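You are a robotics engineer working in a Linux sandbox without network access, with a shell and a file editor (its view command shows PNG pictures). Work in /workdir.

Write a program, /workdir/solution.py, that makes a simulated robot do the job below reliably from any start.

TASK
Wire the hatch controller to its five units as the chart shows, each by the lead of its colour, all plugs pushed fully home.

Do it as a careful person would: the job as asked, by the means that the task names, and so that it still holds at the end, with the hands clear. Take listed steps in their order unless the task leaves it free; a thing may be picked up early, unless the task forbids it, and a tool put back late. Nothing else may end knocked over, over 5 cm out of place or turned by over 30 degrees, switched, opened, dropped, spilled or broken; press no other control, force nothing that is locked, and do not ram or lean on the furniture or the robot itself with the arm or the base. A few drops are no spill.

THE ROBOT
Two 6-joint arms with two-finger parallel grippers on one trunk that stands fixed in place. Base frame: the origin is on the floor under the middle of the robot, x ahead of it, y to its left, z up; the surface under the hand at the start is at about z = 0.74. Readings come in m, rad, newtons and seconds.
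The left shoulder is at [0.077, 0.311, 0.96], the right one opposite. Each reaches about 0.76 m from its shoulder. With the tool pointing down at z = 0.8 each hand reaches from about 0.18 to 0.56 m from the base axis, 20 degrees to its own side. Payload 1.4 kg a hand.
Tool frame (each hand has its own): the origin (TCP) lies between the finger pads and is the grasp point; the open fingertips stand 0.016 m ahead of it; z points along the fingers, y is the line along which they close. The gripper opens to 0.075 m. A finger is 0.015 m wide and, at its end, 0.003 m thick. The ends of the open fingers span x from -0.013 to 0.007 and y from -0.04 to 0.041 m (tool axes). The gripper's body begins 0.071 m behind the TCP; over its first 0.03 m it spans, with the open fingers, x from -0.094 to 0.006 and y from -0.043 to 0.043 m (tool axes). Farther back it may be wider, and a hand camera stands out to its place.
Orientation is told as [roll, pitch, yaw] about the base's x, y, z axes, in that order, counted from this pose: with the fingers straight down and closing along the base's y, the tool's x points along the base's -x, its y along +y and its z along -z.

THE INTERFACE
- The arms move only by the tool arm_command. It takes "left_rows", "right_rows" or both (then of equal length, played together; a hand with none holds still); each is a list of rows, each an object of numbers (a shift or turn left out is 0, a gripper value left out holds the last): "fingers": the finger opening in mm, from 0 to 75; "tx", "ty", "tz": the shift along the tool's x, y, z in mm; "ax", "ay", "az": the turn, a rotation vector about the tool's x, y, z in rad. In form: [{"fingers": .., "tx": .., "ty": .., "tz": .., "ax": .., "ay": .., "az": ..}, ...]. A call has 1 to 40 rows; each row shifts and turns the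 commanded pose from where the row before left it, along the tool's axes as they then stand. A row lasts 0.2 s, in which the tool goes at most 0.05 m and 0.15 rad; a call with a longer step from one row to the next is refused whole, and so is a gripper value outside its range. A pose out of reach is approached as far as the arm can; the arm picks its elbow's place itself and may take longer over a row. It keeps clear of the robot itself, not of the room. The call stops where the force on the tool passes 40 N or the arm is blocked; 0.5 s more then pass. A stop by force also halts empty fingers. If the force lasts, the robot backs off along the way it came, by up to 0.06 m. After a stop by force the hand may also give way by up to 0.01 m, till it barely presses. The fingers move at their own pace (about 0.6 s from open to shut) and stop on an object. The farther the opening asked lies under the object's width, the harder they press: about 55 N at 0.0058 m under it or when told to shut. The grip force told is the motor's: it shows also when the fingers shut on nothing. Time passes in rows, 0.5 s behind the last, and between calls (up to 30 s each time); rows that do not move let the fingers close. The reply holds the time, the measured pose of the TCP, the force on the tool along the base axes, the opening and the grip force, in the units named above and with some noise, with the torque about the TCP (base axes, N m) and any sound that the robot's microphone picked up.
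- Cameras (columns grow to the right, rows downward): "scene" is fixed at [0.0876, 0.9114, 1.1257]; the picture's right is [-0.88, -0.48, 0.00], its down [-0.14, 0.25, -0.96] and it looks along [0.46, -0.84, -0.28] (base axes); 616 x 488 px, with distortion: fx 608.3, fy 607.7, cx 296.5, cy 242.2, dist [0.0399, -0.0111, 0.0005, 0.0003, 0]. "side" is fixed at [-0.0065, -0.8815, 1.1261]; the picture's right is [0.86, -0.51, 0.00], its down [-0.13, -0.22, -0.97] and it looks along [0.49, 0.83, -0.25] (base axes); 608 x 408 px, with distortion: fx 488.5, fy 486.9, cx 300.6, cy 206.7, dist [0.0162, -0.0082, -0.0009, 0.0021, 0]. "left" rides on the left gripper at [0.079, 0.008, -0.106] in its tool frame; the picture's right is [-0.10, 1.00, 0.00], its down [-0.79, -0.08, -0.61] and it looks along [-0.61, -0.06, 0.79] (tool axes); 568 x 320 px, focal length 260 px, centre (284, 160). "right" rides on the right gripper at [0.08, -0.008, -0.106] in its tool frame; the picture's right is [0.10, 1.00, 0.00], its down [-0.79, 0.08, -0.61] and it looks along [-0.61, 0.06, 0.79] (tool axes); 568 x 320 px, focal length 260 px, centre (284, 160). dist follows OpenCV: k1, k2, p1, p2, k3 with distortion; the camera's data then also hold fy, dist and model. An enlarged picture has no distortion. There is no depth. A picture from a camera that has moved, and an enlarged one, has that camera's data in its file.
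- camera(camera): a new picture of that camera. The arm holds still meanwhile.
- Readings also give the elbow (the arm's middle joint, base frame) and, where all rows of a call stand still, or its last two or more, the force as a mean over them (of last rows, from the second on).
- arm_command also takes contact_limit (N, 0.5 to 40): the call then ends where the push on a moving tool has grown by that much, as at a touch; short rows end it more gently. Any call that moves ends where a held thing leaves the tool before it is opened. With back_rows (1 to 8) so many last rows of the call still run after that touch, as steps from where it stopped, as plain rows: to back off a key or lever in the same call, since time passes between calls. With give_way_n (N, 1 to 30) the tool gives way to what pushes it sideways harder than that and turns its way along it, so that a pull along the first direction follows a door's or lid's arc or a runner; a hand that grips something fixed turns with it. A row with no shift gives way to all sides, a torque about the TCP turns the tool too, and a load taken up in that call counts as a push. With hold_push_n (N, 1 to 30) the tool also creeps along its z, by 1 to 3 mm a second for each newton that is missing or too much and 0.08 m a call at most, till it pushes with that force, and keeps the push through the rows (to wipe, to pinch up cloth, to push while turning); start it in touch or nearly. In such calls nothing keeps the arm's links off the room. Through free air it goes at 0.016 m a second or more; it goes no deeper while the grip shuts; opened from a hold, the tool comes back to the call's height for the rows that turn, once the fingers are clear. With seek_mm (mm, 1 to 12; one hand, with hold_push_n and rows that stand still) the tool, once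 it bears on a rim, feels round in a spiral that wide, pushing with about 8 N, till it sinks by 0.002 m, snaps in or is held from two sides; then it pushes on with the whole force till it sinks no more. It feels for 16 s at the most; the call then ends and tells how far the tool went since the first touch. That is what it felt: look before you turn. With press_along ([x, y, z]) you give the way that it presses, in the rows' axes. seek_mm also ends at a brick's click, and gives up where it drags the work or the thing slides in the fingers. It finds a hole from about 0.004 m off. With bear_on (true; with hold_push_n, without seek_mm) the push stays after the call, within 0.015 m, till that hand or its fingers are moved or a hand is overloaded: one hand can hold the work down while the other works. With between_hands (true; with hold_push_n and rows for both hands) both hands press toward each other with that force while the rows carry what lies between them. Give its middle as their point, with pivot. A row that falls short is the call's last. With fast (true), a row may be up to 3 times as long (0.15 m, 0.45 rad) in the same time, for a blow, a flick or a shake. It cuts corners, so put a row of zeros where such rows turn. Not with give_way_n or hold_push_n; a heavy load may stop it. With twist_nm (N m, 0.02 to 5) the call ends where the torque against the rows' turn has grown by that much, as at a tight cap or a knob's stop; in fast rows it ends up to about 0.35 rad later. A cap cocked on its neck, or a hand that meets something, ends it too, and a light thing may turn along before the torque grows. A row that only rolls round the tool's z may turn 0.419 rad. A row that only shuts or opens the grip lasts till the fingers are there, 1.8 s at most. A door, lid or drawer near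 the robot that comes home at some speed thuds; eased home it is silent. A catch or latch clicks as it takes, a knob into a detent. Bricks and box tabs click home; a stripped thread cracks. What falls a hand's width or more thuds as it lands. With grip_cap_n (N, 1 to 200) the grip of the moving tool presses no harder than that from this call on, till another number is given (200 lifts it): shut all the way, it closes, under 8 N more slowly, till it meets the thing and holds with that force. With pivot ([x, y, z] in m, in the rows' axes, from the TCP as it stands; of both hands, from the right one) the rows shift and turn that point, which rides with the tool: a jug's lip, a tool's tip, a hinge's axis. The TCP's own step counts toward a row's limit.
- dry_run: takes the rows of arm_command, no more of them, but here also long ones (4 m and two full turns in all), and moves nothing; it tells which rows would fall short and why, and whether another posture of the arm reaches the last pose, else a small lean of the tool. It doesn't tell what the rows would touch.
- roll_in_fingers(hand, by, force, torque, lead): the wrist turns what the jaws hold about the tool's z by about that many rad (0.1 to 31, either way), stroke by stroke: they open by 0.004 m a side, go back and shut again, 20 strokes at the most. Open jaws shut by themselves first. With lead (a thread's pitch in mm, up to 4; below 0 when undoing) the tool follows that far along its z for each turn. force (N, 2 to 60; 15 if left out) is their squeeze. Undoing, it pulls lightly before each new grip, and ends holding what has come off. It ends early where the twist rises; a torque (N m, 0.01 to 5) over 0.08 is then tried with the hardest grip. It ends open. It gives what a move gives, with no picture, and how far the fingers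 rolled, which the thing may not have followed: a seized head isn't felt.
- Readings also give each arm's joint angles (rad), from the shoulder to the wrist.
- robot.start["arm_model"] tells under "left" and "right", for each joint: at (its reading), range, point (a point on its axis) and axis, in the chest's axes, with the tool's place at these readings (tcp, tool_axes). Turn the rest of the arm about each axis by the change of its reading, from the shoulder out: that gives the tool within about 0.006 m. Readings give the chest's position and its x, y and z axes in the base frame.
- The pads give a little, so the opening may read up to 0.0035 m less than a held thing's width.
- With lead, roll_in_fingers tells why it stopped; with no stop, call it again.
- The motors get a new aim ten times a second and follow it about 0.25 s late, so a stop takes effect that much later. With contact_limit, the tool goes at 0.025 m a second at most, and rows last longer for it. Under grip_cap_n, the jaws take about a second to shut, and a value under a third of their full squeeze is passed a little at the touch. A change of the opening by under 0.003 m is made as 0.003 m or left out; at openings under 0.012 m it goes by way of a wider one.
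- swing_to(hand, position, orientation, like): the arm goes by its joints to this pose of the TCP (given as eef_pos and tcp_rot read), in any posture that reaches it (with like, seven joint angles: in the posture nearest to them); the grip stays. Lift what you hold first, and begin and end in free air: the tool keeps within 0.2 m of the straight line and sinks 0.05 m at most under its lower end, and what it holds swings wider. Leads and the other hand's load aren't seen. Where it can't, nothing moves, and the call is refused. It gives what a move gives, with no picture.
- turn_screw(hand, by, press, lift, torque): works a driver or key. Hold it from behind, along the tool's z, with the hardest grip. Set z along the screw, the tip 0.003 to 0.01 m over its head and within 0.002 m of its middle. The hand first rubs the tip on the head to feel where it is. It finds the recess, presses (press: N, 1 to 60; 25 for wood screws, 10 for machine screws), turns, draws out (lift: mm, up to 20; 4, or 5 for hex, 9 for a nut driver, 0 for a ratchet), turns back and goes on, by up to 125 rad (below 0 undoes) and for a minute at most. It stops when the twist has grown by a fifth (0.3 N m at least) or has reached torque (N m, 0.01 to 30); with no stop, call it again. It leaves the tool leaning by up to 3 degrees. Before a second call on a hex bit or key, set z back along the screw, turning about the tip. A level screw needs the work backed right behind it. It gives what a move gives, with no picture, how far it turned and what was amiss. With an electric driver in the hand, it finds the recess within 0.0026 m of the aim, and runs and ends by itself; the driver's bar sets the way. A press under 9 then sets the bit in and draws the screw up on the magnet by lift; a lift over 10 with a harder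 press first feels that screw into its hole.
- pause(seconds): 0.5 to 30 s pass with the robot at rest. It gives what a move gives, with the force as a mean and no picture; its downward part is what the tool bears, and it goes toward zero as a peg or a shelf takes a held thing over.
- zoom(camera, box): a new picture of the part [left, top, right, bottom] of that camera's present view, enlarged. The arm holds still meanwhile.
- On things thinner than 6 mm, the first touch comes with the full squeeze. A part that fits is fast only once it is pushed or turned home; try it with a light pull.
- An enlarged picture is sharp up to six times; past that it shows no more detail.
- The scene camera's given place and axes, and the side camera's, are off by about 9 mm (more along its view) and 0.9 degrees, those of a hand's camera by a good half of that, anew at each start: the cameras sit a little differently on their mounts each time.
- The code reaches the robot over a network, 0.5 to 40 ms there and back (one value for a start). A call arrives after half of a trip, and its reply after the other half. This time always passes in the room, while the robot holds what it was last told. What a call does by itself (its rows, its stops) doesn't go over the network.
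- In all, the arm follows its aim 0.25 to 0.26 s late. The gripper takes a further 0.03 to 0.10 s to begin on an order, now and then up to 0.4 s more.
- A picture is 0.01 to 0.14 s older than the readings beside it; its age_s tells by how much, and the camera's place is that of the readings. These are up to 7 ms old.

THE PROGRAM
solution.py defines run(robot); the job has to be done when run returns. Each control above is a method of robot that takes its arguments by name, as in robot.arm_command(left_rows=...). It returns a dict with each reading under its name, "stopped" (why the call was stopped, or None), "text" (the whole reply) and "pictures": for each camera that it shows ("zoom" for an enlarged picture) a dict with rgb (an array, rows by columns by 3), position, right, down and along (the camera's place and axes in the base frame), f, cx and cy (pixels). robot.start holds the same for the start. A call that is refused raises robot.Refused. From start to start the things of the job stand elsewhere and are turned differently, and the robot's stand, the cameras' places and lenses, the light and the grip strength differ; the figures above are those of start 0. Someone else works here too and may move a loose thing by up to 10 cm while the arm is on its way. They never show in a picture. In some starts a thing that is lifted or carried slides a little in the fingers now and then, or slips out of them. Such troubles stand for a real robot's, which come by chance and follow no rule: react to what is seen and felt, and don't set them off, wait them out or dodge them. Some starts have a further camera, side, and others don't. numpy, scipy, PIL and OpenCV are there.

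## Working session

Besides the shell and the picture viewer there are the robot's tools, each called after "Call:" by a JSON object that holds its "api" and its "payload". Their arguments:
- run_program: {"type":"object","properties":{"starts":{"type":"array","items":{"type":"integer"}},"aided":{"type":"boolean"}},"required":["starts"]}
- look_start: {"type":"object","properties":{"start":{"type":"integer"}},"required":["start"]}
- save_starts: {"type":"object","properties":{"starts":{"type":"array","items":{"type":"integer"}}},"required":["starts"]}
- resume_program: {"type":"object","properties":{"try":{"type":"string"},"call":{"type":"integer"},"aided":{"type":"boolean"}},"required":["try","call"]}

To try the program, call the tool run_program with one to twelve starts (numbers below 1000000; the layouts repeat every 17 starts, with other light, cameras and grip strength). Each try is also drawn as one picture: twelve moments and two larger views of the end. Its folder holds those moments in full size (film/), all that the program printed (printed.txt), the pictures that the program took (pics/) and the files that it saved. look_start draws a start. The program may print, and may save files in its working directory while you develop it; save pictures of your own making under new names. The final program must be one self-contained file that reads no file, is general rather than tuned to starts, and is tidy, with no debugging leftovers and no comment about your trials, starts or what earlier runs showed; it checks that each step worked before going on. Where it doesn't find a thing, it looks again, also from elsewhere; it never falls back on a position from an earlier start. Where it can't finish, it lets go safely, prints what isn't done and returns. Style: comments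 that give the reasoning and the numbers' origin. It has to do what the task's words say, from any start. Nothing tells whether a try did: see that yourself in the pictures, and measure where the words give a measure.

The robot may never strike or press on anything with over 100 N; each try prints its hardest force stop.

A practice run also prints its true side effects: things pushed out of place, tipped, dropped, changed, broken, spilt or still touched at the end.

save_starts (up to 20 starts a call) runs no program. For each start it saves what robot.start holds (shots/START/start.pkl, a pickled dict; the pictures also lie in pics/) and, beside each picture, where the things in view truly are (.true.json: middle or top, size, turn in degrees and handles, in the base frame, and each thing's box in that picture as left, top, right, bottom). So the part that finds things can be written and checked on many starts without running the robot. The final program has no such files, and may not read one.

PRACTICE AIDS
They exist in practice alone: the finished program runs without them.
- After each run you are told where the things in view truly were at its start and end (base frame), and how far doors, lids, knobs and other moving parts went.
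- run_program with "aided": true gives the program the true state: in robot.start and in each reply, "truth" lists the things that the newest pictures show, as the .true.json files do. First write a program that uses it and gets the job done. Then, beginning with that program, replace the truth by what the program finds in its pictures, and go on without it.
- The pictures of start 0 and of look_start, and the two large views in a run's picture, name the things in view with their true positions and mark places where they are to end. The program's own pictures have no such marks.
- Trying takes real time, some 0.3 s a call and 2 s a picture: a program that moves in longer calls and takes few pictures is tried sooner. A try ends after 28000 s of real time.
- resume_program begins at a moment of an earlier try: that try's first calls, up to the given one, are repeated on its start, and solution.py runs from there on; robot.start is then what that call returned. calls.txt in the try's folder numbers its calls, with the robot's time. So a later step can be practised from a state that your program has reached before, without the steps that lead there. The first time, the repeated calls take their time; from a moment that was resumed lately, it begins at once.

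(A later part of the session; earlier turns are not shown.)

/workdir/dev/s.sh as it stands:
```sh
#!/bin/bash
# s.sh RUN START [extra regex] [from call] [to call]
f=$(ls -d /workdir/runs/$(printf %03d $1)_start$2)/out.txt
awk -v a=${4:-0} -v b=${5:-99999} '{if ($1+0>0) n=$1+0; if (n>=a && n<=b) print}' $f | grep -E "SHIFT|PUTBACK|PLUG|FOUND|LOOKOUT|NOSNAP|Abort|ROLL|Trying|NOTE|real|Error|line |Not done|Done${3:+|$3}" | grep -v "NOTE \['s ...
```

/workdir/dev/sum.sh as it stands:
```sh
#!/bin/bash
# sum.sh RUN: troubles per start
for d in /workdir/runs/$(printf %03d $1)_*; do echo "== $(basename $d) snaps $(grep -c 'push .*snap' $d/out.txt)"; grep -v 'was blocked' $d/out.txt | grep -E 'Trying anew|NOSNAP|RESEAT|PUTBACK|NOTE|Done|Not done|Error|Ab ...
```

Call:
{"api": "run_program", "payload": {"starts": [114,115,116,117,118,128,145,121,119,129,120,125], "aided": false}}

```text
start 114: the program ran to its end; ended at 683 s after 872 calls; force stops 0; side effects: none; picture: runs/024_start114/film.png
truly, at the start (base frame, m): red lead middle [0.652, -0.392, 0.743]; red plug middle [0.567, -0.323, 0.746], turned 67.0 degrees; red plug middle [0.544, -0.378, 0.746], turned 67.0 degrees; green lead middle [0.346, -0.15, 0.742]; green plug middle [0.457, -0.157, 0.746], turned -109.0 degrees; green plug middle [0.438, -0.213, 0.746], turned -109.0 degrees; white lead middle [0.316, 0.287, 0.743]; white plug middle [0.4, 0.356, 0.746], turned -66.0 degrees; white plug middle [0.424, 0.301, 0.746], turned -66.0 degrees; yellow lead middle [0.721, 0.417, 0.743]; yellow plug middle [0.628, 0.478, 0.747], turned 72.0 degrees; yellow plug middle [0.61, 0.421, 0.747], turned 72.0 degrees; blue lead middle [0.35, 0.088, 0.742]; blue plug middle [0.458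, 0.093, 0.745], turned -103.0 degrees; blue plug middle [0.445, 0.035, 0.745], turned -103.0 degrees
truly, at the end (base frame, m): red lead middle [0.383, 0.165, 0.756]; red plug middle [0.49, 0.126, 0.778], turned -90.0 degrees; red plug middle [0.49, 0.2, 0.778], turned -89.0 degrees; green lead middle [0.381, 0.174, 0.754]; green plug middle [0.492, 0.272, 0.778], turned -90.0 degrees; green plug middle [0.492, 0.088, 0.778], turned -90.0 degrees; white lead middle [0.39, 0.197, 0.753]; white plug middle [0.49, 0.35, 0.778], turned -90.0 degrees; white plug middle [0.49, 0.05, 0.778], turned -90.0 degrees; yellow lead middle [0.381, -0.065, 0.755]; yellow plug middle [0.491, -0.129, 0.777], turned -92.0 degrees; yellow plug middle [0.491, -0.026, 0.778], turned -90.0 degrees; blue lead middle [0.386, -0.113, 0.753]; blue plug middle [0.489, 0.012, 0.778], turned -90.0 degrees; blue plug middle [0.489, -0.245, 0.778], turned -90.0 degrees

start 115: the program ran to its end; ended at 750 s after 987 calls; force stops 0; side effects: none; picture: runs/024_start115/film.png
truly, at the start (base frame, m): red lead middle [0.685, -0.455, 0.743]; red plug middle [0.588, -0.405, 0.746], turned 79.0 degrees; red plug middle [0.576, -0.464, 0.746], turned 79.0 degrees; green lead middle [0.256, -0.265, 0.739]; green plug middle [0.347, -0.202, 0.746], turned -71.0 degrees; green plug middle [0.367, -0.257, 0.746], turned -71.0 degrees; white lead middle [0.294, 0.267, 0.743]; white plug middle [0.403, 0.253, 0.746], turned -113.0 degrees; white plug middle [0.379, 0.198, 0.746], turned -113.0 degrees; yellow lead middle [0.702, 0.438, 0.743]; yellow plug middle [0.593, 0.416, 0.747], turned 117.0 degrees; yellow plug middle [0.62, 0.363, 0.747], turned 117.0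 degrees; blue lead middle [0.348, 0.038, 0.742]; blue plug middle [0.436, 0.102, 0.745], turned -70.0 degrees; blue plug middle [0.457, 0.046, 0.745], turned -70.0 degrees
truly, at the end (base frame, m): red lead middle [0.382, 0.11, 0.756]; red plug middle [0.49, 0.076, 0.778], turned -90.0 degrees; red plug middle [0.49, 0.15, 0.778], turned -90.0 degrees; green lead middle [0.381, 0.124, 0.754]; green plug middle [0.492, 0.222, 0.778], turned -90.0 degrees; green plug middle [0.492, 0.038, 0.778], turned -90.0 degrees; white lead middle [0.389, 0.147, 0.753]; white plug middle [0.49, 0.3, 0.778], turned -89.0 degrees; white plug middle [0.49, 0.0, 0.778], turned -90.0 degrees; yellow lead middle [0.382, -0.108, 0.755]; yellow plug middle [0.491, -0.18, 0.778], turned -91.0 degrees; yellow plug middle [0.491, -0.076, 0.778], turned -90.0 degrees; blue lead middle [0.386, -0.158, 0.753]; blue plug middle [0.489, -0.038, 0.778], turned -90.0 degrees; blue plug middle [0.489, -0.295, 0.778], turned -90.0 degrees

start 116: the program ran to its end; ended at 745 s after 961 calls; force stops 0; side effects: none; picture: runs/024_start116/film.png
truly, at the start (base frame, m): red lead middle [0.706, -0.397, 0.743]; red plug middle [0.598, -0.417, 0.746], turned 117.0 degrees; red plug middle [0.625, -0.47, 0.746], turned 117.0 degrees; green lead middle [0.358, -0.084, 0.742]; green plug middle [0.474, -0.093, 0.746], turned -108.0 degrees; green plug middle [0.444, -0.146, 0.746], turned -109.0 degrees; white lead middle [0.318, 0.243, 0.743]; white plug middle [0.42, 0.283, 0.746], turned -85.0 degrees; white plug middle [0.425, 0.223, 0.746], turned -85.0 degrees; yellow lead middle [0.649, 0.466, 0.743]; yellow plug middle [0.542, 0.496, 0.747], turned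 90.0 degrees; yellow plug middle [0.543, 0.436, 0.747], turned 90.0 degrees; blue lead middle [0.335, 0.046, 0.744]; blue plug middle [0.412, 0.127, 0.745], turned -57.0 degrees; blue plug middle [0.45, 0.064, 0.745], turned -69.0 degrees
truly, at the end (base frame, m): red lead middle [0.382, 0.112, 0.757]; red plug middle [0.49, 0.076, 0.778], turned -90.0 degrees; red plug middle [0.49, 0.15, 0.778], turned -90.0 degrees; green lead middle [0.382, 0.125, 0.754]; green plug middle [0.492, 0.222, 0.778], turned -90.0 degrees; green plug middle [0.492, 0.038, 0.778], turned -90.0 degrees; white lead middle [0.389, 0.146, 0.753]; white plug middle [0.49, 0.3, 0.778], turned -90.0 degrees; white plug middle [0.49, 0.0, 0.778], turned -91.0 degrees; yellow lead middle [0.381, -0.111, 0.755]; yellow plug middle [0.491, -0.18, 0.778], turned -90.0 degrees; yellow plug middle [0.491, -0.076, 0.778], turned -90.0 degrees; blue lead middle [0.386, -0.165, 0.753]; blue plug middle [0.489, -0.038, 0.778], turned -90.0 degrees; blue plug middle [0.489, -0.295, 0.778], turned -91.0 degrees

start 117: the program ran to its end; ended at 826 s after 1076 calls; force stops 0; side effects: none; picture: runs/024_start117/film.png
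truly, at the start (base frame, m): red lead middle [0.542, -0.585, 0.743]; red plug middle [0.46, -0.513, 0.746], turned 65.0 degrees; red plug middle [0.434, -0.567, 0.746], turned 65.0 degrees; green lead middle [0.269, -0.417, 0.742]; green plug middle [0.336, -0.328, 0.746], turned -53.0 degrees; green plug middle [0.372, -0.376, 0.746], turned -53.0 degrees; white lead middle [0.253, 0.165, 0.743]; white plug middle [0.358, 0.135, 0.746], turned -122.0 degrees; white plug middle [0.327, 0.084, 0.746], turned -122.0 degrees; yellow lead middle [0.689, 0.24, 0.743]; yellow plug middle [0.599, 0.304, 0.747], turned 70.0 degrees; yellow plug middle [0.578, 0.248, 0.747], turned 70.0 degrees; blue lead middle [0.267, -0.136, 0.742]; blue plug middle [0.375, -0.13, 0.745], turned -103.0 degrees; blue plug middle [0.362, -0.189, 0.745], turned -103.0 degrees; wiring chart middle [0.662, -0.133, 0.873], turned -92.0 degrees
truly, at the end (base frame, m): red lead middle [0.333, 0.015, 0.757]; red plug middle [0.44, -0.024, 0.778], turned -89.0 degrees; red plug middle [0.44, 0.05, 0.778], turned -90.0 degrees; green lead middle [0.333, 0.014, 0.755]; green plug middle [0.442, 0.122, 0.778], turned -90.0 degrees; green plug middle [0.442, -0.062, 0.778], turned -90.0 degrees; white lead middle [0.341, 0.033, 0.754]; white plug middle [0.44, 0.2, 0.778], turned -89.0 degrees; white plug middle [0.44, -0.1, 0.778], turned -91.0 degrees; yellow lead middle [0.339, -0.197, 0.756]; yellow plug middle [0.441, -0.28, 0.778], turned -90.0 degrees; yellow plug middle [0.441, -0.176, 0.778], turned -90.0 degrees; blue lead middle [0.336, -0.266, 0.753]; blue plug middle [0.439, -0.138, 0.778], turned -90.0 degrees; blue plug middle [0.439, -0.395, 0.778], turned -90.0 degrees

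start 118: the program ran to its end; ended at 700 s after 921 calls; force stops 0; side effects: none; picture: runs/024_start118/film.png
truly, at the start (base frame, m): red lead middle [0.652, -0.391, 0.743]; red plug middle [0.543, -0.402, 0.746], turned 112.0 degrees; red plug middle [0.566, -0.457, 0.746], turned 112.0 degrees; green lead middle [0.304, -0.13, 0.744]; green plug middle [0.414, -0.144, 0.746], turned -115.0 degrees; green plug middle [0.393, -0.204, 0.746], turned -115.0 degrees; white lead middle [0.335, 0.214, 0.743]; white plug middle [0.41, 0.294, 0.746], turned -59.0 degrees; white plug middle [0.441, 0.242, 0.746], turned -59.0 degrees; yellow lead middle [0.608, 0.46, 0.743]; yellow plug middle [0.498, 0.442, 0.747], turned 114.0 degrees; yellow plug middle [0.523, 0.388, 0.747], turned 114.0 degrees; blue lead middle [0.34, -0.008, 0.742]; blue plug middle [0.405, 0.079, 0.745], turned -53.0 degrees; blue plug middle [0.441, 0.032, 0.745], turned -53.0 degrees; wiring chart middle [0.712, -0.026, 0.873], turned -88.0 degrees
truly, at the end (base frame, m): red lead middle [0.382, 0.114, 0.756]; red plug middle [0.49, 0.076, 0.778], turned -90.0 degrees; red plug middle [0.49, 0.15, 0.778], turned -90.0 degrees; green lead middle [0.381, 0.124, 0.754]; green plug middle [0.492, 0.222, 0.778], turned -90.0 degrees; green plug middle [0.492, 0.038, 0.778], turned -90.0 degrees; white lead middle [0.389, 0.144, 0.753]; white plug middle [0.49, 0.3, 0.778], turned -89.0 degrees; white plug middle [0.49, 0.0, 0.778], turned -90.0 degrees; yellow lead middle [0.383, -0.102, 0.756]; yellow plug middle [0.491, -0.18, 0.778], turned -90.0 degrees; yellow plug middle [0.491, -0.076, 0.778], turned -91.0 degrees; blue lead middle [0.385, -0.157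, 0.753]; blue plug middle [0.489, -0.038, 0.778], turned -90.0 degrees; blue plug middle [0.489, -0.295, 0.778], turned -91.0 degrees

start 128: the program ran to its end; ended at 682 s after 858 calls; force stops 0; side effects: none; picture: runs/024_start128/film.png
truly, at the start (base frame, m): red lead middle [0.641, -0.381, 0.743]; red plug middle [0.546, -0.326, 0.746], turned 76.0 degrees; red plug middle [0.531, -0.384, 0.746], turned 76.0 degrees; green lead middle [0.304, -0.195, 0.742]; green plug middle [0.411, -0.162, 0.746], turned -88.0 degrees; green plug middle [0.412, -0.221, 0.746], turned -88.0 degrees; white lead middle [0.281, 0.35, 0.743]; white plug middle [0.388, 0.332, 0.746], turned -115.0 degrees; white plug middle [0.363, 0.278, 0.746], turned -115.0 degrees; yellow lead middle [0.741, 0.422, 0.743]; yellow plug middle [0.634, 0.451, 0.747], turned 91.0 degrees; yellow plug middle [0.635, 0.391, 0.747], turned 91.0 degrees; blue lead middle [0.295, 0.098, 0.742]; blue plug middle [0.4, 0.067, 0.745], turned -122.0 degrees; blue plug middle [0.368, 0.016, 0.745], turned -122.0 degrees; wiring chart middle [0.651, 0.095, 0.873], turned -86.0 degrees
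truly, at the end (base frame, m): red lead middle [0.332, 0.187, 0.758]; red plug middle [0.44, 0.176, 0.778], turned -91.0 degrees; red plug middle [0.44, 0.25, 0.778], turned -90.0 degrees; green lead middle [0.329, 0.225, 0.754]; green plug middle [0.442, 0.322, 0.778], turned -90.0 degrees; green plug middle [0.442, 0.138, 0.778], turned -90.0 degrees; white lead middle [0.339, 0.246, 0.753]; white plug middle [0.44, 0.4, 0.778], turned -89.0 degrees; white plug middle [0.44, 0.1, 0.778], turned -91.0 degrees; yellow lead middle [0.351, 0.017, 0.764]; yellow plug middle [0.441, -0.08, 0.778], turned -90.0 degrees; yellow plug middle [0.441, 0.024, 0.778], turned -89.0 degrees; blue lead middle [0.347, -0.026, 0.757]; blue plug middle [0.439, 0.062, 0.778], turned -90.0 degrees; blue plug middle [0.439, -0.195, 0.778], turned -90.0 degrees

start 145: the program ran to its end; ended at 633 s after 744 calls; force stops 0; side effects: none; picture: runs/024_start145/film.png
truly, at the start (base frame, m): red lead middle [0.641, -0.381, 0.743]; red plug middle [0.546, -0.326, 0.746], turned 76.0 degrees; red plug middle [0.531, -0.384, 0.746], turned 76.0 degrees; green lead middle [0.304, -0.195, 0.742]; green plug middle [0.411, -0.162, 0.746], turned -88.0 degrees; green plug middle [0.412, -0.221, 0.746], turned -88.0 degrees; white lead middle [0.281, 0.35, 0.743]; white plug middle [0.388, 0.332, 0.746], turned -115.0 degrees; white plug middle [0.363, 0.278, 0.746], turned -115.0 degrees; yellow lead middle [0.741, 0.422, 0.743]; yellow plug middle [0.634, 0.451, 0.747], turned 91.0 degrees; yellow plug middle [0.635, 0.391, 0.747], turned 91.0 degrees; blue lead middle [0.295, 0.098, 0.742]; blue plug middle [0.4, 0.067, 0.745], turned -122.0 degrees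; blue plug middle [0.368, 0.016, 0.745], turned -122.0 degrees; wiring chart middle [0.651, 0.095, 0.873], turned -86.0 degrees
truly, at the end (base frame, m): red lead middle [0.353, 0.154, 0.762]; red plug middle [0.44, 0.176, 0.778], turned -89.0 degrees; red plug middle [0.44, 0.25, 0.778], turned -90.0 degrees; green lead middle [0.331, 0.219, 0.754]; green plug middle [0.442, 0.322, 0.778], turned -90.0 degrees; green plug middle [0.442, 0.138, 0.778], turned -90.0 degrees; white lead middle [0.337, 0.251, 0.753]; white plug middle [0.44, 0.4, 0.778], turned -89.0 degrees; white plug middle [0.44, 0.1, 0.778], turned -90.0 degrees; yellow lead middle [0.341, 0.004, 0.757]; yellow plug middle [0.441, -0.08, 0.778], turned -90.0 degrees; yellow plug middle [0.441, 0.024, 0.778], turned -90.0 degrees; blue lead middle [0.334, -0.057, 0.753]; blue plug middle [0.439, 0.062, 0.778], turned -90.0 degrees; blue plug middle [0.439, -0.195, 0.778], turned -90.0 degrees

start 121: the program ran to its end; ended at 677 s after 986 calls; force stops 0; side effects: wire red a is still touched; picture: runs/024_start121/film.png
truly, at the start (base frame, m): red lead middle [0.728, -0.451, 0.743]; red plug middle [0.632, -0.399, 0.746], turned 77.0 degrees; red plug middle [0.619, -0.457, 0.746], turned 77.0 degrees; green lead middle [0.156, -0.27, 0.712]; green plug middle [0.244, -0.209, 0.747], turned -75.0 degrees; green plug middle [0.26, -0.27, 0.746], turned -76.0 degrees; white lead middle [0.293, 0.246, 0.743]; white plug middle [0.401, 0.232, 0.746], turned -113.0 degrees; white plug middle [0.378, 0.177, 0.746], turned -113.0 degrees; yellow lead middle [0.55, 0.412, 0.743]; yellow plug middle [0.442, 0.387, 0.747], turned 119.0 degrees; yellow plug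 middle [0.471, 0.334, 0.747], turned 119.0 degrees; blue lead middle [0.245, -0.071, 0.742]; blue plug middle [0.351, -0.046, 0.745], turned -93.0 degrees; blue plug middle [0.348, -0.106, 0.745], turned -93.0 degrees; wiring chart middle [0.648, 0.031, 0.873], turned -92.0 degrees
truly, at the end (base frame, m): red lead middle [0.31, -0.021, 0.75]; red plug middle [0.331, -0.24, 0.747], turned -180.0 degrees; red plug middle [0.44, 0.1, 0.778], turned -90.0 degrees; green lead middle [0.332, 0.072, 0.754]; green plug middle [0.442, 0.172, 0.778], turned -90.0 degrees; green plug middle [0.442, -0.012, 0.778], turned -90.0 degrees; white lead middle [0.34, 0.094, 0.753]; white plug middle [0.44, 0.25, 0.778], turned -90.0 degrees; white plug middle [0.44, -0.05, 0.778], turned -90.0 degrees; yellow lead middle [0.345, -0.131, 0.758]; yellow plug middle [0.441, -0.229, 0.778], turned -92.0 degrees; yellow plug middle [0.441, -0.126, 0.777], turned -91.0 degrees; blue lead middle [0.333, -0.209, 0.753]; blue plug middle [0.439, -0.088, 0.778], turned -90.0 degrees; blue plug middle [0.439, -0.345, 0.778], turned -90.0 degrees; wiring chart middle [0.648, 0.031, 0.873], turned -92.0 degrees
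EXC

start 119: the program ran to its end; ended at 733 s after 951 calls; force stops 0; side effects: none; picture: runs/024_start119/film.png
truly, at the start (base frame, m): red lead middle [0.741, -0.307, 0.743]; red plug middle [0.621, -0.303, 0.746], turned 119.0 degrees; red plug middle [0.65, -0.356, 0.746], turned 119.0 degrees; green lead middle [0.275, -0.258, 0.742]; green plug middle [0.371, -0.203, 0.746], turned -75.0 degrees; green plug middle [0.386, -0.26, 0.746], turned -75.0 degrees; white lead middle [0.287, 0.197, 0.742]; white plug middle [0.376, 0.253, 0.746], turned -75.0 degrees; white plug middle [0.395, 0.197, 0.746], turned -74.0 degrees; yellow lead middle [0.736, 0.397, 0.743]; yellow plug middle [0.633, 0.437, 0.747], turned 84.0 degrees; yellow plug middle [0.627, 0.378, 0.747], turned 84.0 degrees; blue lead middle [0.299, 0.0, 0.742]; blue plug middle [0.399, 0.035, 0.745], turned -84.0 degrees; blue plug middle [0.407, -0.023, 0.745], turned -87.0 degrees
truly, at the end (base frame, m): red lead middle [0.375, 0.124, 0.756]; red plug middle [0.49, 0.076, 0.778], turned -90.0 degrees; red plug middle [0.49, 0.15, 0.778], turned -89.0 degrees; green lead middle [0.38, 0.13, 0.754]; green plug middle [0.492, 0.222, 0.778], turned -90.0 degrees; green plug middle [0.492, 0.038, 0.778], turned -90.0 degrees; white lead middle [0.389, 0.146, 0.753]; white plug middle [0.49, 0.299, 0.778], turned -88.0 degrees; white plug middle [0.49, 0.0, 0.778], turned -90.0 degrees; yellow lead middle [0.384, -0.132, 0.755]; yellow plug middle [0.491, -0.18, 0.778], turned -91.0 degrees; yellow plug middle [0.491, -0.076, 0.778], turned -90.0 degrees; blue lead middle [0.386, -0.163, 0.753]; blue plug middle [0.489, -0.038, 0.778], turned -90.0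 degrees; blue plug middle [0.489, -0.295, 0.778], turned -90.0 degrees

start 129: the program ran to its end; ended at 811 s after 1015 calls; force stops 0; side effects: none; picture: runs/024_start129/film.png
truly, at the start (base frame, m): red lead middle [0.688, -0.248, 0.743]; red plug middle [0.574, -0.211, 0.746], turned 102.0 degrees; red plug middle [0.586, -0.269, 0.746], turned 101.0 degrees; green lead middle [0.27, -0.187, 0.742]; green plug middle [0.381, -0.179, 0.746], turned -102.0 degrees; green plug middle [0.369, -0.237, 0.746], turned -102.0 degrees; white lead middle [0.295, 0.379, 0.743]; white plug middle [0.401, 0.353, 0.746], turned -120.0 degrees; white plug middle [0.372, 0.301, 0.746], turned -120.0 degrees; yellow lead middle [0.619, 0.459, 0.743]; yellow plug middle [0.51, 0.479, 0.747], turned 95.0 degrees; yellow plug middle [0.515, 0.419, 0.747], turned 95.0 degrees; blue lead middle [0.297, 0.008, 0.742]; blue plug middle [0.403, -0.013, 0.745], turned -117.0 degrees; blue plug middle [0.376, -0.066, 0.745], turned -117.0 degrees; wiring chart middle [0.666, 0.048, 0.873], turned -90.0 degrees
truly, at the end (base frame, m): red lead middle [0.335, 0.193, 0.757]; red plug middle [0.44, 0.126, 0.778], turned -90.0 degrees; red plug middle [0.44, 0.2, 0.778], turned -90.0 degrees; green lead middle [0.331, 0.175, 0.754]; green plug middle [0.442, 0.272, 0.778], turned -90.0 degrees; green plug middle [0.442, 0.088, 0.778], turned -90.0 degrees; white lead middle [0.339, 0.199, 0.753]; white plug middle [0.44, 0.35, 0.778], turned -89.0 degrees; white plug middle [0.44, 0.05, 0.778], turned -90.0 degrees; yellow lead middle [0.362, 0.003, 0.767]; yellow plug middle [0.441, -0.13, 0.778], turned -90.0 degrees; yellow plug middle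 [0.441, -0.026, 0.779], turned -90.0 degrees; blue lead middle [0.335, -0.121, 0.753]; blue plug middle [0.439, 0.012, 0.778], turned -90.0 degrees; blue plug middle [0.44, -0.245, 0.778], turned -90.0 degrees

start 120: the program ran to its end; ended at 898 s after 1103 calls; force stops 0; side effects: none; picture: runs/024_start120/film.png
truly, at the start (base frame, m): red lead middle [0.698, -0.294, 0.743]; red plug middle [0.588, -0.293, 0.746], turned 105.0 degrees; red plug middle [0.604, -0.351, 0.746], turned 105.0 degrees; green lead middle [0.218, -0.071, 0.74]; green plug middle [0.326, -0.049, 0.746], turned -94.0 degrees; green plug middle [0.323, -0.108, 0.746], turned -94.0 degrees; white lead middle [0.307, 0.417, 0.743]; white plug middle [0.414, 0.44, 0.746], turned -94.0 degrees; white plug middle [0.41, 0.38, 0.746], turned -94.0 degrees; yellow lead middle [0.742, 0.451, 0.743]; yellow plug middle [0.637, 0.457, 0.747], turned 96.0 degrees; yellow plug middle [0.643, 0.397, 0.747], turned 96.0 degrees; blue lead middle [0.282, 0.171, 0.742]; blue plug middle [0.388, 0.195, 0.745], turned -94.0 degrees; blue plug middle [0.385, 0.135, 0.745], turned -94.0 degrees; wiring chart middle [0.653, 0.114, 0.873], turned -93.0 degrees
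truly, at the end (base frame, m): red lead middle [0.339, 0.232, 0.759]; red plug middle [0.44, 0.176, 0.778], turned -90.0 degrees; red plug middle [0.44, 0.25, 0.778], turned -90.0 degrees; green lead middle [0.331, 0.229, 0.754]; green plug middle [0.442, 0.322, 0.778], turned -90.0 degrees; green plug middle [0.442, 0.138, 0.778], turned -90.0 degrees; white lead middle [0.339, 0.251, 0.753]; white plug middle [0.44, 0.4, 0.778], turned -90.0 degrees; white plug middle [0.44, 0.1, 0.778], turned -90.0 degrees; yellow lead middle [0.331, -0.017, 0.755]; yellow plug middle [0.441, -0.08, 0.778], turned -90.0 degrees; yellow plug middle [0.441, 0.024, 0.778], turned -90.0 degrees; blue lead middle [0.336, -0.064, 0.752]; blue plug middle [0.439, 0.062, 0.778], turned -90.0 degrees; blue plug middle [0.439, -0.195, 0.778], turned -90.0 degrees

start 125: the program ran to its end; ended at 663 s after 868 calls; force stops 0; side effects: none; picture: runs/024_start125/film.png
truly, at the start (base frame, m): red lead middle [0.707, -0.451, 0.743]; red plug middle [0.612, -0.397, 0.746], turned 76.0 degrees; red plug middle [0.597, -0.455, 0.746], turned 76.0 degrees; green lead middle [0.286, -0.223, 0.742]; green plug middle [0.376, -0.158, 0.746], turned -69.0 degrees; green plug middle [0.397, -0.214, 0.746], turned -69.0 degrees; white lead middle [0.299, 0.284, 0.743]; white plug middle [0.407, 0.301, 0.746], turned -97.0 degrees; white plug middle [0.4, 0.242, 0.746], turned -97.0 degrees; yellow lead middle [0.734, 0.459, 0.743]; yellow plug middle [0.623, 0.467, 0.747], turned 102.0 degrees; yellow plug middle [0.636, 0.408, 0.747], turned 102.0 degrees; blue lead middle [0.314, -0.076, 0.742]; blue plug middle [0.401, -0.039, 0.745], turned -60.0 degrees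; blue plug middle [0.431, -0.091, 0.745], turned -60.0 degrees; wiring chart middle [0.723, 0.023, 0.873], turned -87.0 degrees
truly, at the end (base frame, m): red lead middle [0.385, 0.084, 0.757]; red plug middle [0.49, 0.076, 0.778], turned -90.0 degrees; red plug middle [0.49, 0.15, 0.778], turned -90.0 degrees; green lead middle [0.38, 0.12, 0.754]; green plug middle [0.492, 0.222, 0.778], turned -90.0 degrees; green plug middle [0.492, 0.038, 0.778], turned -90.0 degrees; white lead middle [0.39, 0.147, 0.753]; white plug middle [0.49, 0.3, 0.778], turned -89.0 degrees; white plug middle [0.49, 0.0, 0.778], turned -90.0 degrees; yellow lead middle [0.388, -0.104, 0.757]; yellow plug middle [0.491, -0.18, 0.778], turned -90.0 degrees; yellow plug middle [0.491, -0.076, 0.778], turned -90.0 degrees; blue lead middle [0.394, -0.133, 0.755]; blue plug middle [0.489, -0.038, 0.778], turned -90.0 degrees; blue plug middle [0.489, -0.295, 0.778], turned -90.0 degrees
```

```bash
cd /workdir; dev/sum.sh 24; tail -40 runs/024_start121/out.txt | cut -c1-220
```

```text
== 024_start114 snaps 10
== 024_start115 snaps 10
660 Trying anew: the fingers get no clean hold of the yellow plug.
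680 Trying anew: the fingers get no clean hold of the yellow plug.
 881   664 RESEAT MOTOR 2.14 
 891   674 NOSNAP 24 -2.17  
 896   677 NOSNAP 28 -2.20  
 901   682 NOSNAP 32 -2.17  
== 024_start116 snaps 10
== 024_start117 snaps 10
633 Trying anew: the yellow plug has slid too far in the fingers.
 633   472 PUTBACK (d57 u74 1°) -> (d75 u80 0°) 0.00 
706 Trying anew: matmul: Input operand 1 has a mismatch in its core dimension 0, with gufunc signature (n?,k),(k,m?)->(n?,m?) (size 0 is different from 4).
774 Trying anew: matmul: Input operand 1 has a mismatch in its core dimension 0, with gufunc signature (n?,k),(k,m?)->(n?,m?) (size 0 is different from 4).
== 024_start118 snaps 10
== 024_start119 snaps 10
== 024_start120 snaps 10
581 Trying anew: the fingers get no clean hold of the yellow plug.
692 Trying anew: a pose is out of reach.
715 Trying anew: a pose is out of reach.
 800   628 NOSNAP 24 -1.57  
962 Trying anew: a pose is out of reach.
983 Trying anew: a pose is out of reach.
== 024_start121 snaps 9
825 Trying anew: a pose is out of reach.
825 Trying anew: a pose is out of reach.
825 Trying anew: a pose is out of reach.
825 Trying anew: a pose is out of reach.
837 Trying anew: a pose is out of reach.
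837 Trying anew: a pose is out of reach.
837 Trying anew: a pose is out of reach.
837 Trying anew: a pose is out of reach.
848 Trying anew: a pose is out of reach.
848 Trying anew: a pose is out of reach.
848 Trying anew: a pose is out of reach.
848 Trying anew: a pose is out of reach.
859 Trying anew: a pose is out of reach.
859 Trying anew: a pose is out of reach.
859 Trying anew: a pose is out of reach.
859 Trying anew: a pose is out of reach.
870 Trying anew: a pose is out of reach.
870 Trying anew: a pose is out of reach.
870 Trying anew: a pose is out of reach.
870 Trying anew: a pose is out of reach.
881 Trying anew: a pose is out of reach.
881 Trying anew: a pose is out of reach.
881 Trying anew: a pose is out of reach.
881 Trying anew: a pose is out of reach.
892 Trying anew: a pose is out of reach.
892 Trying anew: a pose is out of reach.
892 Trying anew: a pose is out of reach.
892 Trying anew: a pose is out of reach.
903 Trying anew: a pose is out of reach.
903 Trying anew: a pose is out of reach.
903 Trying anew: a pose is out of reach.
903 Trying anew: a pose is out of reach.
914 Trying anew: a pose is out of reach.
914 Trying anew: a pose is out of reach.
914 Trying anew: a pose is out of reach.
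914 Trying anew: a pose is out of reach.
963 Trying anew: a pose is out of reach.
963 Trying anew: a pose is out of reach.
963 Trying anew: a pose is out of reach.
963 Trying anew: a pose is out of reach.
975 Trying anew: a pose is out of reach.
975 Trying anew: a pose is out of reach.
975 Trying anew: a pose is out of reach.
975 Trying anew: a pose is out of reach.
986 Trying anew: a pose is out of reach.
986 Trying anew: a pose is out of reach.
986 Trying anew: a pose is out of reach.
986 Trying anew: a pose is out of reach.
    if _tries[name] > MAX_TRIES: raise Abort(name)
<run_path>.Abort: port 1
== 024_start125 snaps 10
647 Trying anew: a pose is out of reach.
670 Trying anew: a pose is out of reach.
698 Trying anew: the fingers get no clean hold of the red plug.
721 Trying anew: a pose is out of reach.
744 Trying anew: a pose is out of reach.
768 Trying anew: a pose is out of reach.
== 024_start128 snaps 10
 492   379 NOSNAP 24 -1.64  
728 Trying anew: a pose is out of reach.
748 Trying anew: the fingers get no clean hold of the red plug.
== 024_start129 snaps 10
601 Trying anew: the fingers get no clean hold of the red plug.
694 Trying anew: a pose is out of reach.
 883   692 RESEAT SCREEN 2.14 
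 893   704 NOSNAP 24 0.30  
 898   708 NOSNAP 28 0.26  
 903   712 NOSNAP 32 0.19  
 957   759 RESEAT port 5 1.20 
 967   771 NOSNAP 24 -0.34  
 970   775 NOSNAP 28 -0.25  
 975   779 NOSNAP 32 -0.44  
== 024_start145 snaps 10
 932   650    seated port 5 [-0.14  0.01 -0.26  0.65  0.06 -0.39] 1.00 146 #109
 939   657    seated SENSOR [ 1.18 -0.16  0.08  0.05  0.49 -0.06] 1.00 136 #110
 940   657    seated MOTOR [ 1.3  -0.41  0.09 -0.16 -0.2  -0.5 ] 0.95 153 #111
 954   661    recognise red [ 0.3  -0.24  0.74] 0.93 0.93 92 #112
 954   661 FOUND red (d138 u186 -103°)0.93  
 954   661 PLUG port 1 red left (d138 u186 -103°) F35 b16 
 959   668    close red 0.98 100 [ 4.66 -0.67  2.87  0.12  2.21  0.94] #113
 959   668    hold F35 b16 {14: 0.29, 16: 0.29, 19: 0.3, 22: 0.33} 
 963   670    close red 0.98 88 [-0.28 -0.1   0.53 -0.13  0.21  0.06] #114
 963   670    gaps 39.00 3.00 
Trying anew: a pose is out of reach.
Trying anew: a pose is out of reach.
Trying anew: a pose is out of reach.
Trying anew: a pose is out of reach.
 975   674    recognise red [ 0.31 -0.25  0.74] 0.74 0.74 77 #115
Trying anew: a pose is out of reach.
Trying anew: a pose is out of reach.
Trying anew: a pose is out of reach.
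Trying anew: a pose is out of reach.
 986   674    recognise red [ 0.31 -0.25  0.74] 0.73 0.73 76 #116
Trying anew: a pose is out of reach.
Trying anew: a pose is out of reach.
Trying anew: a pose is out of reach.
Trying anew: a pose is out of reach.
Traceback (most recent call last):
  File "solution.py", line 2115, in run
    try: main(_L)
         ~~~~^^^^
  File "solution.py", line 2071, in run
    job.wire()
    ~~~~~~~~^^
  File "solution.py", line 2041, in wire
    checkpoint(self, name)
    ~~~~~~~~~~^^^^^^^^^^^^
  File "solution.py", line 2131, in checkpoint
    if _tries[name] > MAX_TRIES: raise Abort(name)
                                 ^^^^^^^^^^^^^^^^^
<run_path>.Abort: port 1

real 1061 cpu 72
```

```bash
cd /workdir && cat parts/50_arm.py
```

```text
# ---------------------------------------------------------------- moving an arm

# A joint rests this far (rad) short of its aim, held by friction; measured by slow reversals.
FRICTION = np.array([4.5, 12, 11, 9, 7, 7]) * 1e-3
# The joints that gravity doesn't load have backlash: the link trails the motor's reading by this.
BACKLASH = np.array([0.14, 0, 0, 0, 0.06, 0]) * DEG
STIFFNESS = np.array([80.0, 80, 80, 10, 10, 10])   # of the joints' control, N m per rad
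# Longest step of a row (m). FAST leaves room under the limit of 0.05 for taking up the friction.
LONGEST, FAST, STEADY, SLOW = 0.046, 0.036, 0.02, 0.005
TURN_LEVER = 0.33   # m of step that count as 1 rad of turn: the ratio of a row's two limits
MOST_ROWS = 40
# The robot refuses to bring a hand into its stand, a block out to these x, |y| and z, or this near
# to its own upper arm. Both were mapped with dry runs, and hold about 10 mm to spare.
STAND, ELBOW_ROOM = np.array([0.175, 0.46, 0.86]), 60 * MM
WRIST_RADIUS = 55 * MM   # a ball round the fifth joint's motor, which stands out opposite the hand camera
OPEN_HAND = hand_points(75 * MM)


def tool_pose(position, yaw, tilt):
    """The tool with its fingers swung by tilt from straight down toward the heading yaw."""
    return pose(position, turn(yaw * UP) @ turn((0, -tilt, 0)) @ FINGERS_DOWN)


def tool_yaw(tool):
    return np.arctan2(-tool[..., 0, 1], tool[..., 1, 1])


def distance(start, goal):
    step = inverse(start) @ goal
    return max(norm(step[:3, 3]), TURN_LEVER * norm(turn_vector(step[:3, :3])))


def progress(rows):
    """The share of a move that is done after each row; it starts and ends softly."""
    pace = np.ones(max(int(rows + 2.6), 3))
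    pace[[0, -2, -1]] = 0.6, 0.6, 0.2
    return np.cumsum(pace) / pace.sum()


class Arm:
    """One arm. Poses and angles are true ones; q holds the joints' readings and aim their last command."""

    def __init__(self, robot, table, side, adrift):
        self.robot, self.table, self.cal, self.side = robot, table, table.cal, side
        self.chain = self.cal.chains[side]
        self.outward = np.sign(self.chain.points[0, 1])
        self.frame = Shot(robot.start["pictures"][side])
        self.adrift = adrift      # the sides whose command the robot has changed; shared by both arms
        self.lag = np.zeros(6)    # where the links stand in their backlash
        self.play = np.zeros(6)   # what the last look at the panel found beyond that
        self.sag = np.zeros(6)    # the middle of the friction band, learnt as the arm moves
        self.heard = ""
        self.shutting = False     # whether the fingers were last told to shut
        self.read(robot.start)
        self.aim = self.q.copy()

    def read(self, reply):
        # The pose is told with more digits than the joint angles, so it refines them.
        axes = Rotation.from_euler("xyz", reply[self.side + "_tcp_rot"]).as_matrix() @ FINGERS_DOWN
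        rounded = np.array(reply[self.side + "_joint angles"])[Chain.JOINTS]
        self.q = self.chain.solve(pose(reply[self.side + "_eef_pos"], axes), rounded)[0]
        self.opening = reply[self.side + "_gripper_width"]
        self.heard += str(reply.get("heard", ""))

    @property
    def angles(self):
        return self.q + self.lag + self.play + self.cal.joint_errors(self.side, self.q)

    @property
    def tool(self):
        return self.chain.forward(self.angles)

    @property
    def camera(self):
        return self.tool @ self.cal.mount(self.side)

    @property
    def offsets(self):
        return self.cal.arm_values(self.side)[:6]

    def limits(self, spare):
        return self.chain.low + self.offsets + spare, self.chain.high + self.offsets - spare

    def slack(self, tools):
        """For many poses at once, what is left to the nearest joint limit (rad); 0.1 m of reach count as 1 rad."""
        angles, unused = self.chain.postures(tools)
        low, high = self.limits(0)
        camera = tools[..., :3, :3] @ CAMERA_CORNERS.T + tools[..., :3, 3:]
        # The robot minds its stand by its own readings, which may be 25 mm off; reach has the last word.
        off_stand = (np.abs(camera) - STAND[:, None]).max(axis=-2).min(axis=-1) + 25 * MM
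        off_table = camera[..., 2, :].min(axis=-1) - self.cal.table + 8 * MM
        return np.minimum(np.minimum(angles - low, high - angles).min(axis=-1),
                          np.min([unused, off_stand, off_table], axis=0) / 0.1)

    def roll(self, tool):
        """How far the hand is rolled from the arm's plane, anticlockwise as seen from the wrist."""
        return self.chain.postures(tool)[0][5] * self.outward

    def room_to_robot(self, angles):
        tool, pivots, _ = self.chain.links(angles - self.offsets)
        points = carry(tool, OPEN_HAND)
        limb = np.vstack([np.linspace(pivots[0] - 0.1 * UP, pivots[1], 6), np.linspace(pivots[1], pivots[2], 10)])
        return min((np.abs(points) - STAND).max(axis=1).min(), norm(points[:, None] - limb).min() - ELBOW_ROOM)

    def reach(self, tool, spare=0.06):
        """The angles for a tool pose, with spare rad to the end of every joint's range; or None."""
        if self.slack(tool) < spare:
            return None
        angles = self.chain.solve(tool, self.chain.postures(tool)[0])[0]
        return angles if self.room_to_robot(angles) > (spare - 0.1) * 0.1 else None

    def clearance(self, tools, opening):
        """The least distance from the obstacles that the hand or the wrist has at any of the tool poses."""
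        points = hand_points(opening)
        hands = [carry(tool, points) for tool in tools]
        wrists = [self.chain.links(angles)[1][4] for angles in self.chain.postures(np.array(tools))[0]]
        return min(self.table.clearance(hands).min(), self.table.clearance(wrists).min() - WRIST_RADIUS)

    def plan(self, goals, step):
        """Angles, row by row, through the goals: the TCP goes straight and the joints turn it evenly."""
        path = [self.angles]
        for goal in goals:
            first, last = path[-1], self.reach(goal)
            if last is None:
                raise Hindered("a pose is out of reach")
            start = self.chain.forward(first)
            for share in progress(max(distance(start, goal), 0.2 * np.abs(last - first).max()) / step):
                angles = first + share * (last - first)
                tool = self.chain.forward(angles)
                tool[:3, 3] = start[:3, 3] + share * (goal - start)[:3, 3]
                path.append(self.chain.solve(tool, angles, self.limits(0.05))[0])

    def aims_along(self, path):
        """Aims that lead each joint by its friction, on the side to which it is going."""
        lead, band, aims = self.aim - self.sag - self.q - self.lag, FRICTION + BACKLASH, []
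        for before, angles in zip(path, path[1:]):
            lead = np.clip(lead + 3 * (angles - before), np.minimum(lead, -band), np.maximum(lead, band))
            lead = np.where(np.abs(angles - before) > 0.005, np.clip(lead, -band, band), lead)
            aims.append(angles - self.cal.joint_errors(self.side, angles) - self.play + self.sag + lead)
        return aims

    def within_rows(self, aims):
        """The aims, with more put between those that lie farther apart than a row can go."""
        spaced = []
        for before, after in zip([self.aim, *aims], aims):
            count = int(distance(self.chain.forward(before), self.chain.forward(after)) / LONGEST) + 1
            spaced += list(np.linspace(before, after, count + 1)[1:])
        return spaced

    def anchor(self):
        """After a stop the commanded pose is unknown; a swing to where the tool is makes it known again."""
        if self.side not in self.adrift:
            return
        self.adrift.remove(self.side)
        self.read(self.robot.pause(seconds=0.5))
        self.aim, tool = self.q.copy(), self.chain.forward(self.q)
        turned = Rotation.from_matrix(tool[:3, :3] @ FINGERS_DOWN).as_euler("xyz")
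        try:
            self.read(self.robot.swing_to(hand=self.side, position=tool[:3, 3].tolist(), orientation=turned.tolist()))
        except self.robot.Refused:
            pass   # then the measured pose is the best guess of the command

    def send(self, aims, fingers=None):
        """Rows count from the last commanded pose, so any aims can be told as rows."""
        self.anchor()
        aims = self.within_rows(aims)
        for first in range(0, len(aims), MOST_ROWS):
            part = np.array([self.aim, *aims[first:first + MOST_ROWS]])
            tools, rows = [self.chain.forward(aim) for aim in part], []
            for before, after in zip(tools, tools[1:]):
                step = inverse(before) @ after
                values = np.r_[step[:3, 3] / MM, turn_vector(step[:3, :3])].tolist()
                rows.append(dict(zip(("tx", "ty", "tz", "ax", "ay", "az"), values)))
            if fingers is not None:
                rows[0]["fingers"], self.shutting = fingers / MM, fingers == 0
            try:
                reply = self.robot.arm_command(**{self.side + "_rows": rows})
            except self.robot.Refused as refusal:
                raise Hindered(f"the robot refuses a move: {refusal}") from refusal
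            motor, self.aim = self.q, part[-1]
            self.read(reply)
            # Replay the motors' way through friction and backlash, to know where the links now are.
            for aim in part - self.sag:
                moved = np.clip(motor, aim - FRICTION, aim + FRICTION)
                moved = np.where(np.abs(moved - self.q) > 2 * FRICTION, moved, motor)
                self.lag, motor = np.clip(self.lag - (moved - motor), -BACKLASH, BACKLASH), moved
            self.lag = np.clip(self.lag - (self.q - motor), -BACKLASH, BACKLASH)
            if reply["stopped"] or "out of reach" in reply["text"]:
                self.adrift.update(SIDES)
                raise Hindered(reply["stopped"] or "the arm fell short")

    def follow(self, path, fingers=None, touching=False):
        self.send(self.aims_along(path), fingers)
        if not touching:
            last = path[-1] - path[-4]
            if np.abs(last).max() > 0.25:   # after so quick an end, the arm may still swing when the reply is made
                self.send([self.aim])
            off = self.aim - self.q - np.sign(last) * FRICTION - self.sag
            self.sag += np.where(np.abs(last) > FRICTION, 0.4 * np.clip(off, -FRICTION, FRICTION), 0)

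    def move(self, *goals, step=FAST, fingers=None, touching=False):
        self.anchor()
        self.follow(self.plan(goals, step), fingers, touching)

    def travel(self, *goals, step=FAST, fingers=None):
        """As move, but by way of the lowest height at which the hand clears the obstacles."""
        self.anchor()
        start, opening = self.tool, max(self.opening, fingers or 0)
        room = min(12 * MM, self.clearance([start, goals[-1]], opening) - 3 * MM)
        own_room = min(self.room_to_robot(self.angles), 0) - 5 * MM
        for height in self.cal.table + np.array([0, 0.09, 0.13, 0.18]):
            way = [raised(tool, max(height - tool[2, 3], 0)) for tool in (start, *goals)]
            path = self.plan(way[int(start[2, 3] >= height):] + [goals[-1]] * int(goals[-1][2, 3] < height), step)
            if (self.clearance([self.chain.forward(angles) for angles in path], opening) > room
                    and min(map(self.room_to_robot, path)) > own_room):
                return self.follow(path, fingers)
        raise Hindered("there is no free way")

    def set_fingers(self, opening):
        self.anchor()
        self.send([self.aim], opening)

    def relax(self):
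        """Aim at where the arm is, so that it presses on nothing."""
        self.anchor()
        self.send([self.q + self.sag])

    def strained(self, goal, point, force):
        """The aim at which the joints hold the tool at goal while it pushes with a force at a point."""
        angles = self.chain.solve(goal, self.angles)[0]
        _, pivots, axes = self.chain.links(angles)
        return angles - self.angles + self.q + self.sag + np.cross(axes, point - pivots) @ force / STIFFNESS

    def look(self, whole=True):
        look = Look(self.side, self.q + self.lag, self.opening)
        look.play = self.play.copy()
        if whole:
            look.shots.append(Shot(self.robot.camera(camera=self.side)["pictures"][self.side]))
        return look

    def crop(self, look, middle, times):
        """Add an enlarged picture round a pixel of the whole one to a look."""
        size = self.frame.size / times
        corner = np.clip(middle - size / 2, 0, self.frame.size - size)
        reply = self.robot.zoom(camera=self.side, box=np.r_[corner, corner + size].tolist())
        look.shots.append(Shot(reply["pictures"]["zoom"]))
        return look.shots[-1]

    def enlarge(self, look, point, times):
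        return self.crop(look, self.frame.pixels(carry(inverse(self.cal.camera(look)), point)), times)

    def look_at_panel(self):
        """A look with the nearest socket in view enlarged."""
        look = self.look()
        sockets = np.array([self.cal.socket(name)[:3, 3] for name in SOCKETS])
        sockets = sockets[self.frame.shows(self.frame.pixels(carry(inverse(self.camera), sockets)), 10)]
        if len(sockets):
            self.enlarge(look, sockets[norm(sockets - self.tool[:3, 3]).argmin()], 2.2)
        return look

    def learn(self, look):
        """Take a look of the unloaded arm into the calibration; tells how many marks held."""
        count = self.cal.add(look) or self.cal.add(look, 15.0)
        self.play, look.shots = look.play.copy(), []
        return count

    def measure_fingertips(self):
        """Tie the camera to the fingers. It needs a plain ground behind them; tells whether it held."""
        mount, points, rays = self.cal.mount(self.side), [], []
        for opening in (60 * MM, 32 * MM):   # wide enough not to take one finger for the other
            self.set_fingers(opening)
            for way in (-1, 1):
                points.append(FINGERTIP * (1, way, 1) + (0, way * self.opening / 2, 0))
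                shot = self.enlarge(self.look(False), carry(self.tool, points[-1] - (5 * MM, 0, 5 * MM)), 5)
                rays.append(find_fingertip(shot, mount, points[-1]))
                if rays[-1] is None:
                    return False
        # Four rays fix the camera's three shifts with room to spare, so a false tip shows as a misfit.
        found = np.array(points), np.array(rays), np.full(4, 0.2 * MM / norm(mount[:3, 3]))
        miss, by_point = ray_residuals(mount, *found, 1e3)
        jac = by_point.reshape(-1, 3)
        if np.abs(miss - jac @ np.linalg.lstsq(jac, miss, rcond=None)[0]).max() > 3:
            return False
        self.cal.fingertips[self.side] = found
        self.cal.fit((30, 5, 2))
        return True
```

```bash
cd /workdir && cat dev/t.sh; dev/t.sh 24 121 . 740 840 | cut -c1-200; echo; dev/t.sh 24 125 'FOUND|PLUG|SHIFT|gaps|Trying|width' 600 800 | cut -c1-160
```

```text
#!/bin/bash
# t.sh RUN START [regex] [from] [to]: terse log
/workdir/dev/s.sh "$@" | sed -e 's/ T\[.*//' | awk '/LOOKOUT/{n++; next} {if(n) print "  lookouts",n; n=0; print}'
 754 570 recognise red [0.35 0.08 0.74] 1.00 1.00 90 #84
 760 570 recognise red [ 0.31 -0.33 0.74] 1.00 1.00 106 #85
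 760 570 FOUND red (d92 u-141 96°)1.00 (d124 u276 -98°)1.00 
 760 570 PLUG MOTOR red right (d92 u-141 96°) F35 b16 
 765 576 close red 1.00 113 [ 5.2 0.37 1.35 -0.21 -1.23 -0.5 ] #86
 765 576 hold F35 b16 {14: 0.0, 16: 0.0, 19: 0.0, 22: 0.0} 
 769 578 close red 1.00 94 [-0.69 -0.73 0.69 -0.22 0.6 -0.17] #87
 769 578 gaps 33.00 39.00 
 770 580 down [-3.3 1.84 0.52] 
 772 583 down [ 1.98 -0.26 0.71] 
 774 585 width -1.80 
 780 593 held red [-0.59 0.26 0.6 -0.01 -0.13 0.16] 0.70 57 11.20 #88
 793 601 enter MOTOR [0. 0.] [-1.49 -0.81 1.03] [ 2.9 0.04 -0.15] [ 5.5 0.02 -0.13] 
 794 605 push 24 0.00 snap 
 800 608 seated MOTOR [ 0.18 0. -0.14 -0.09 0.37 -0.1 ] 1.00 107 #89
 814 614 recognise red [ 0.3 -0.24 0.74] 0.92 0.92 96 #90
 814 614 FOUND red (d139 u194 -95°)0.92 
 814 614 PLUG port 1 red left (d139 u194 -95°) F35 b16 
 821 622 close red 0.97 95 [ 5.85 -0.98 2.08 0.07 3.87 2.39] #91
 821 622 hold F35 b16 {14: 0.28, 16: 0.29, 19: 0.33, 22: 0.38} 
 825 624 close red 0.99 91 [-0.98 -0.15 0.42 -0.09 0.68 0. ] #92
 825 624 gaps 25.00 5.00 
      4  ! a pose is out of reach.
 837 628 recognise red [ 0.3 -0.26 0.74] 0.61 0.61 63 #93
      4  ! a pose is out of reach.

 638 483 FOUND red (d124 u222 -96°)0.65 
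 638 483 PLUG port 1 red left (d124 u222 -96°) F35 b16 
 647 492 gaps 39.00 5.00 
 ! a pose is out of reach.
 661 500 FOUND red (d123 u226 -95°)1.00 
 661 500 PLUG port 1 red left (d123 u226 -95°) F35 b16 
 670 508 gaps 39.00 5.00 
 ! a pose is out of reach.
 684 517 FOUND red (d122 u227 -95°)1.00 
 684 517 SHIFT red right (d122 u227 -95°) -> (d90 u-84 -10°) 0.016 F20 b14 
 693 526 gaps 15.00 5.00 
 ! the fingers get no clean hold of the red plug.
 712 538 FOUND red (d127 u223 -98°)1.00 
 712 538 PLUG port 1 red left (d127 u223 -98°) F35 b16 
 721 546 gaps 39.00 3.00 
 ! a pose is out of reach.
 735 555 FOUND red (d122 u226 -98°)1.00 
 735 555 PLUG port 1 red left (d122 u226 -98°) F35 b16 skew12 
 744 563 gaps 29.00 5.00 
 ! a pose is out of reach.
 759 571 FOUND red (d122 u226 -98°)1.00 
 759 571 SHIFT red left (d122 u226 -98°) -> (d90 u-84 -10°) 0.024 F41 b14 
 768 581 gaps 39.00 3.00 
 ! a pose is out of reach.
 782 589 FOUND red (d122 u225 -99°)1.00 
 782 589 PLUG port 1 red right (d122 u225 -99°) F35 b16 skew12 
 791 597 gaps 29.00 5.00 
 800 603 gaps 31.00 13.00 
```

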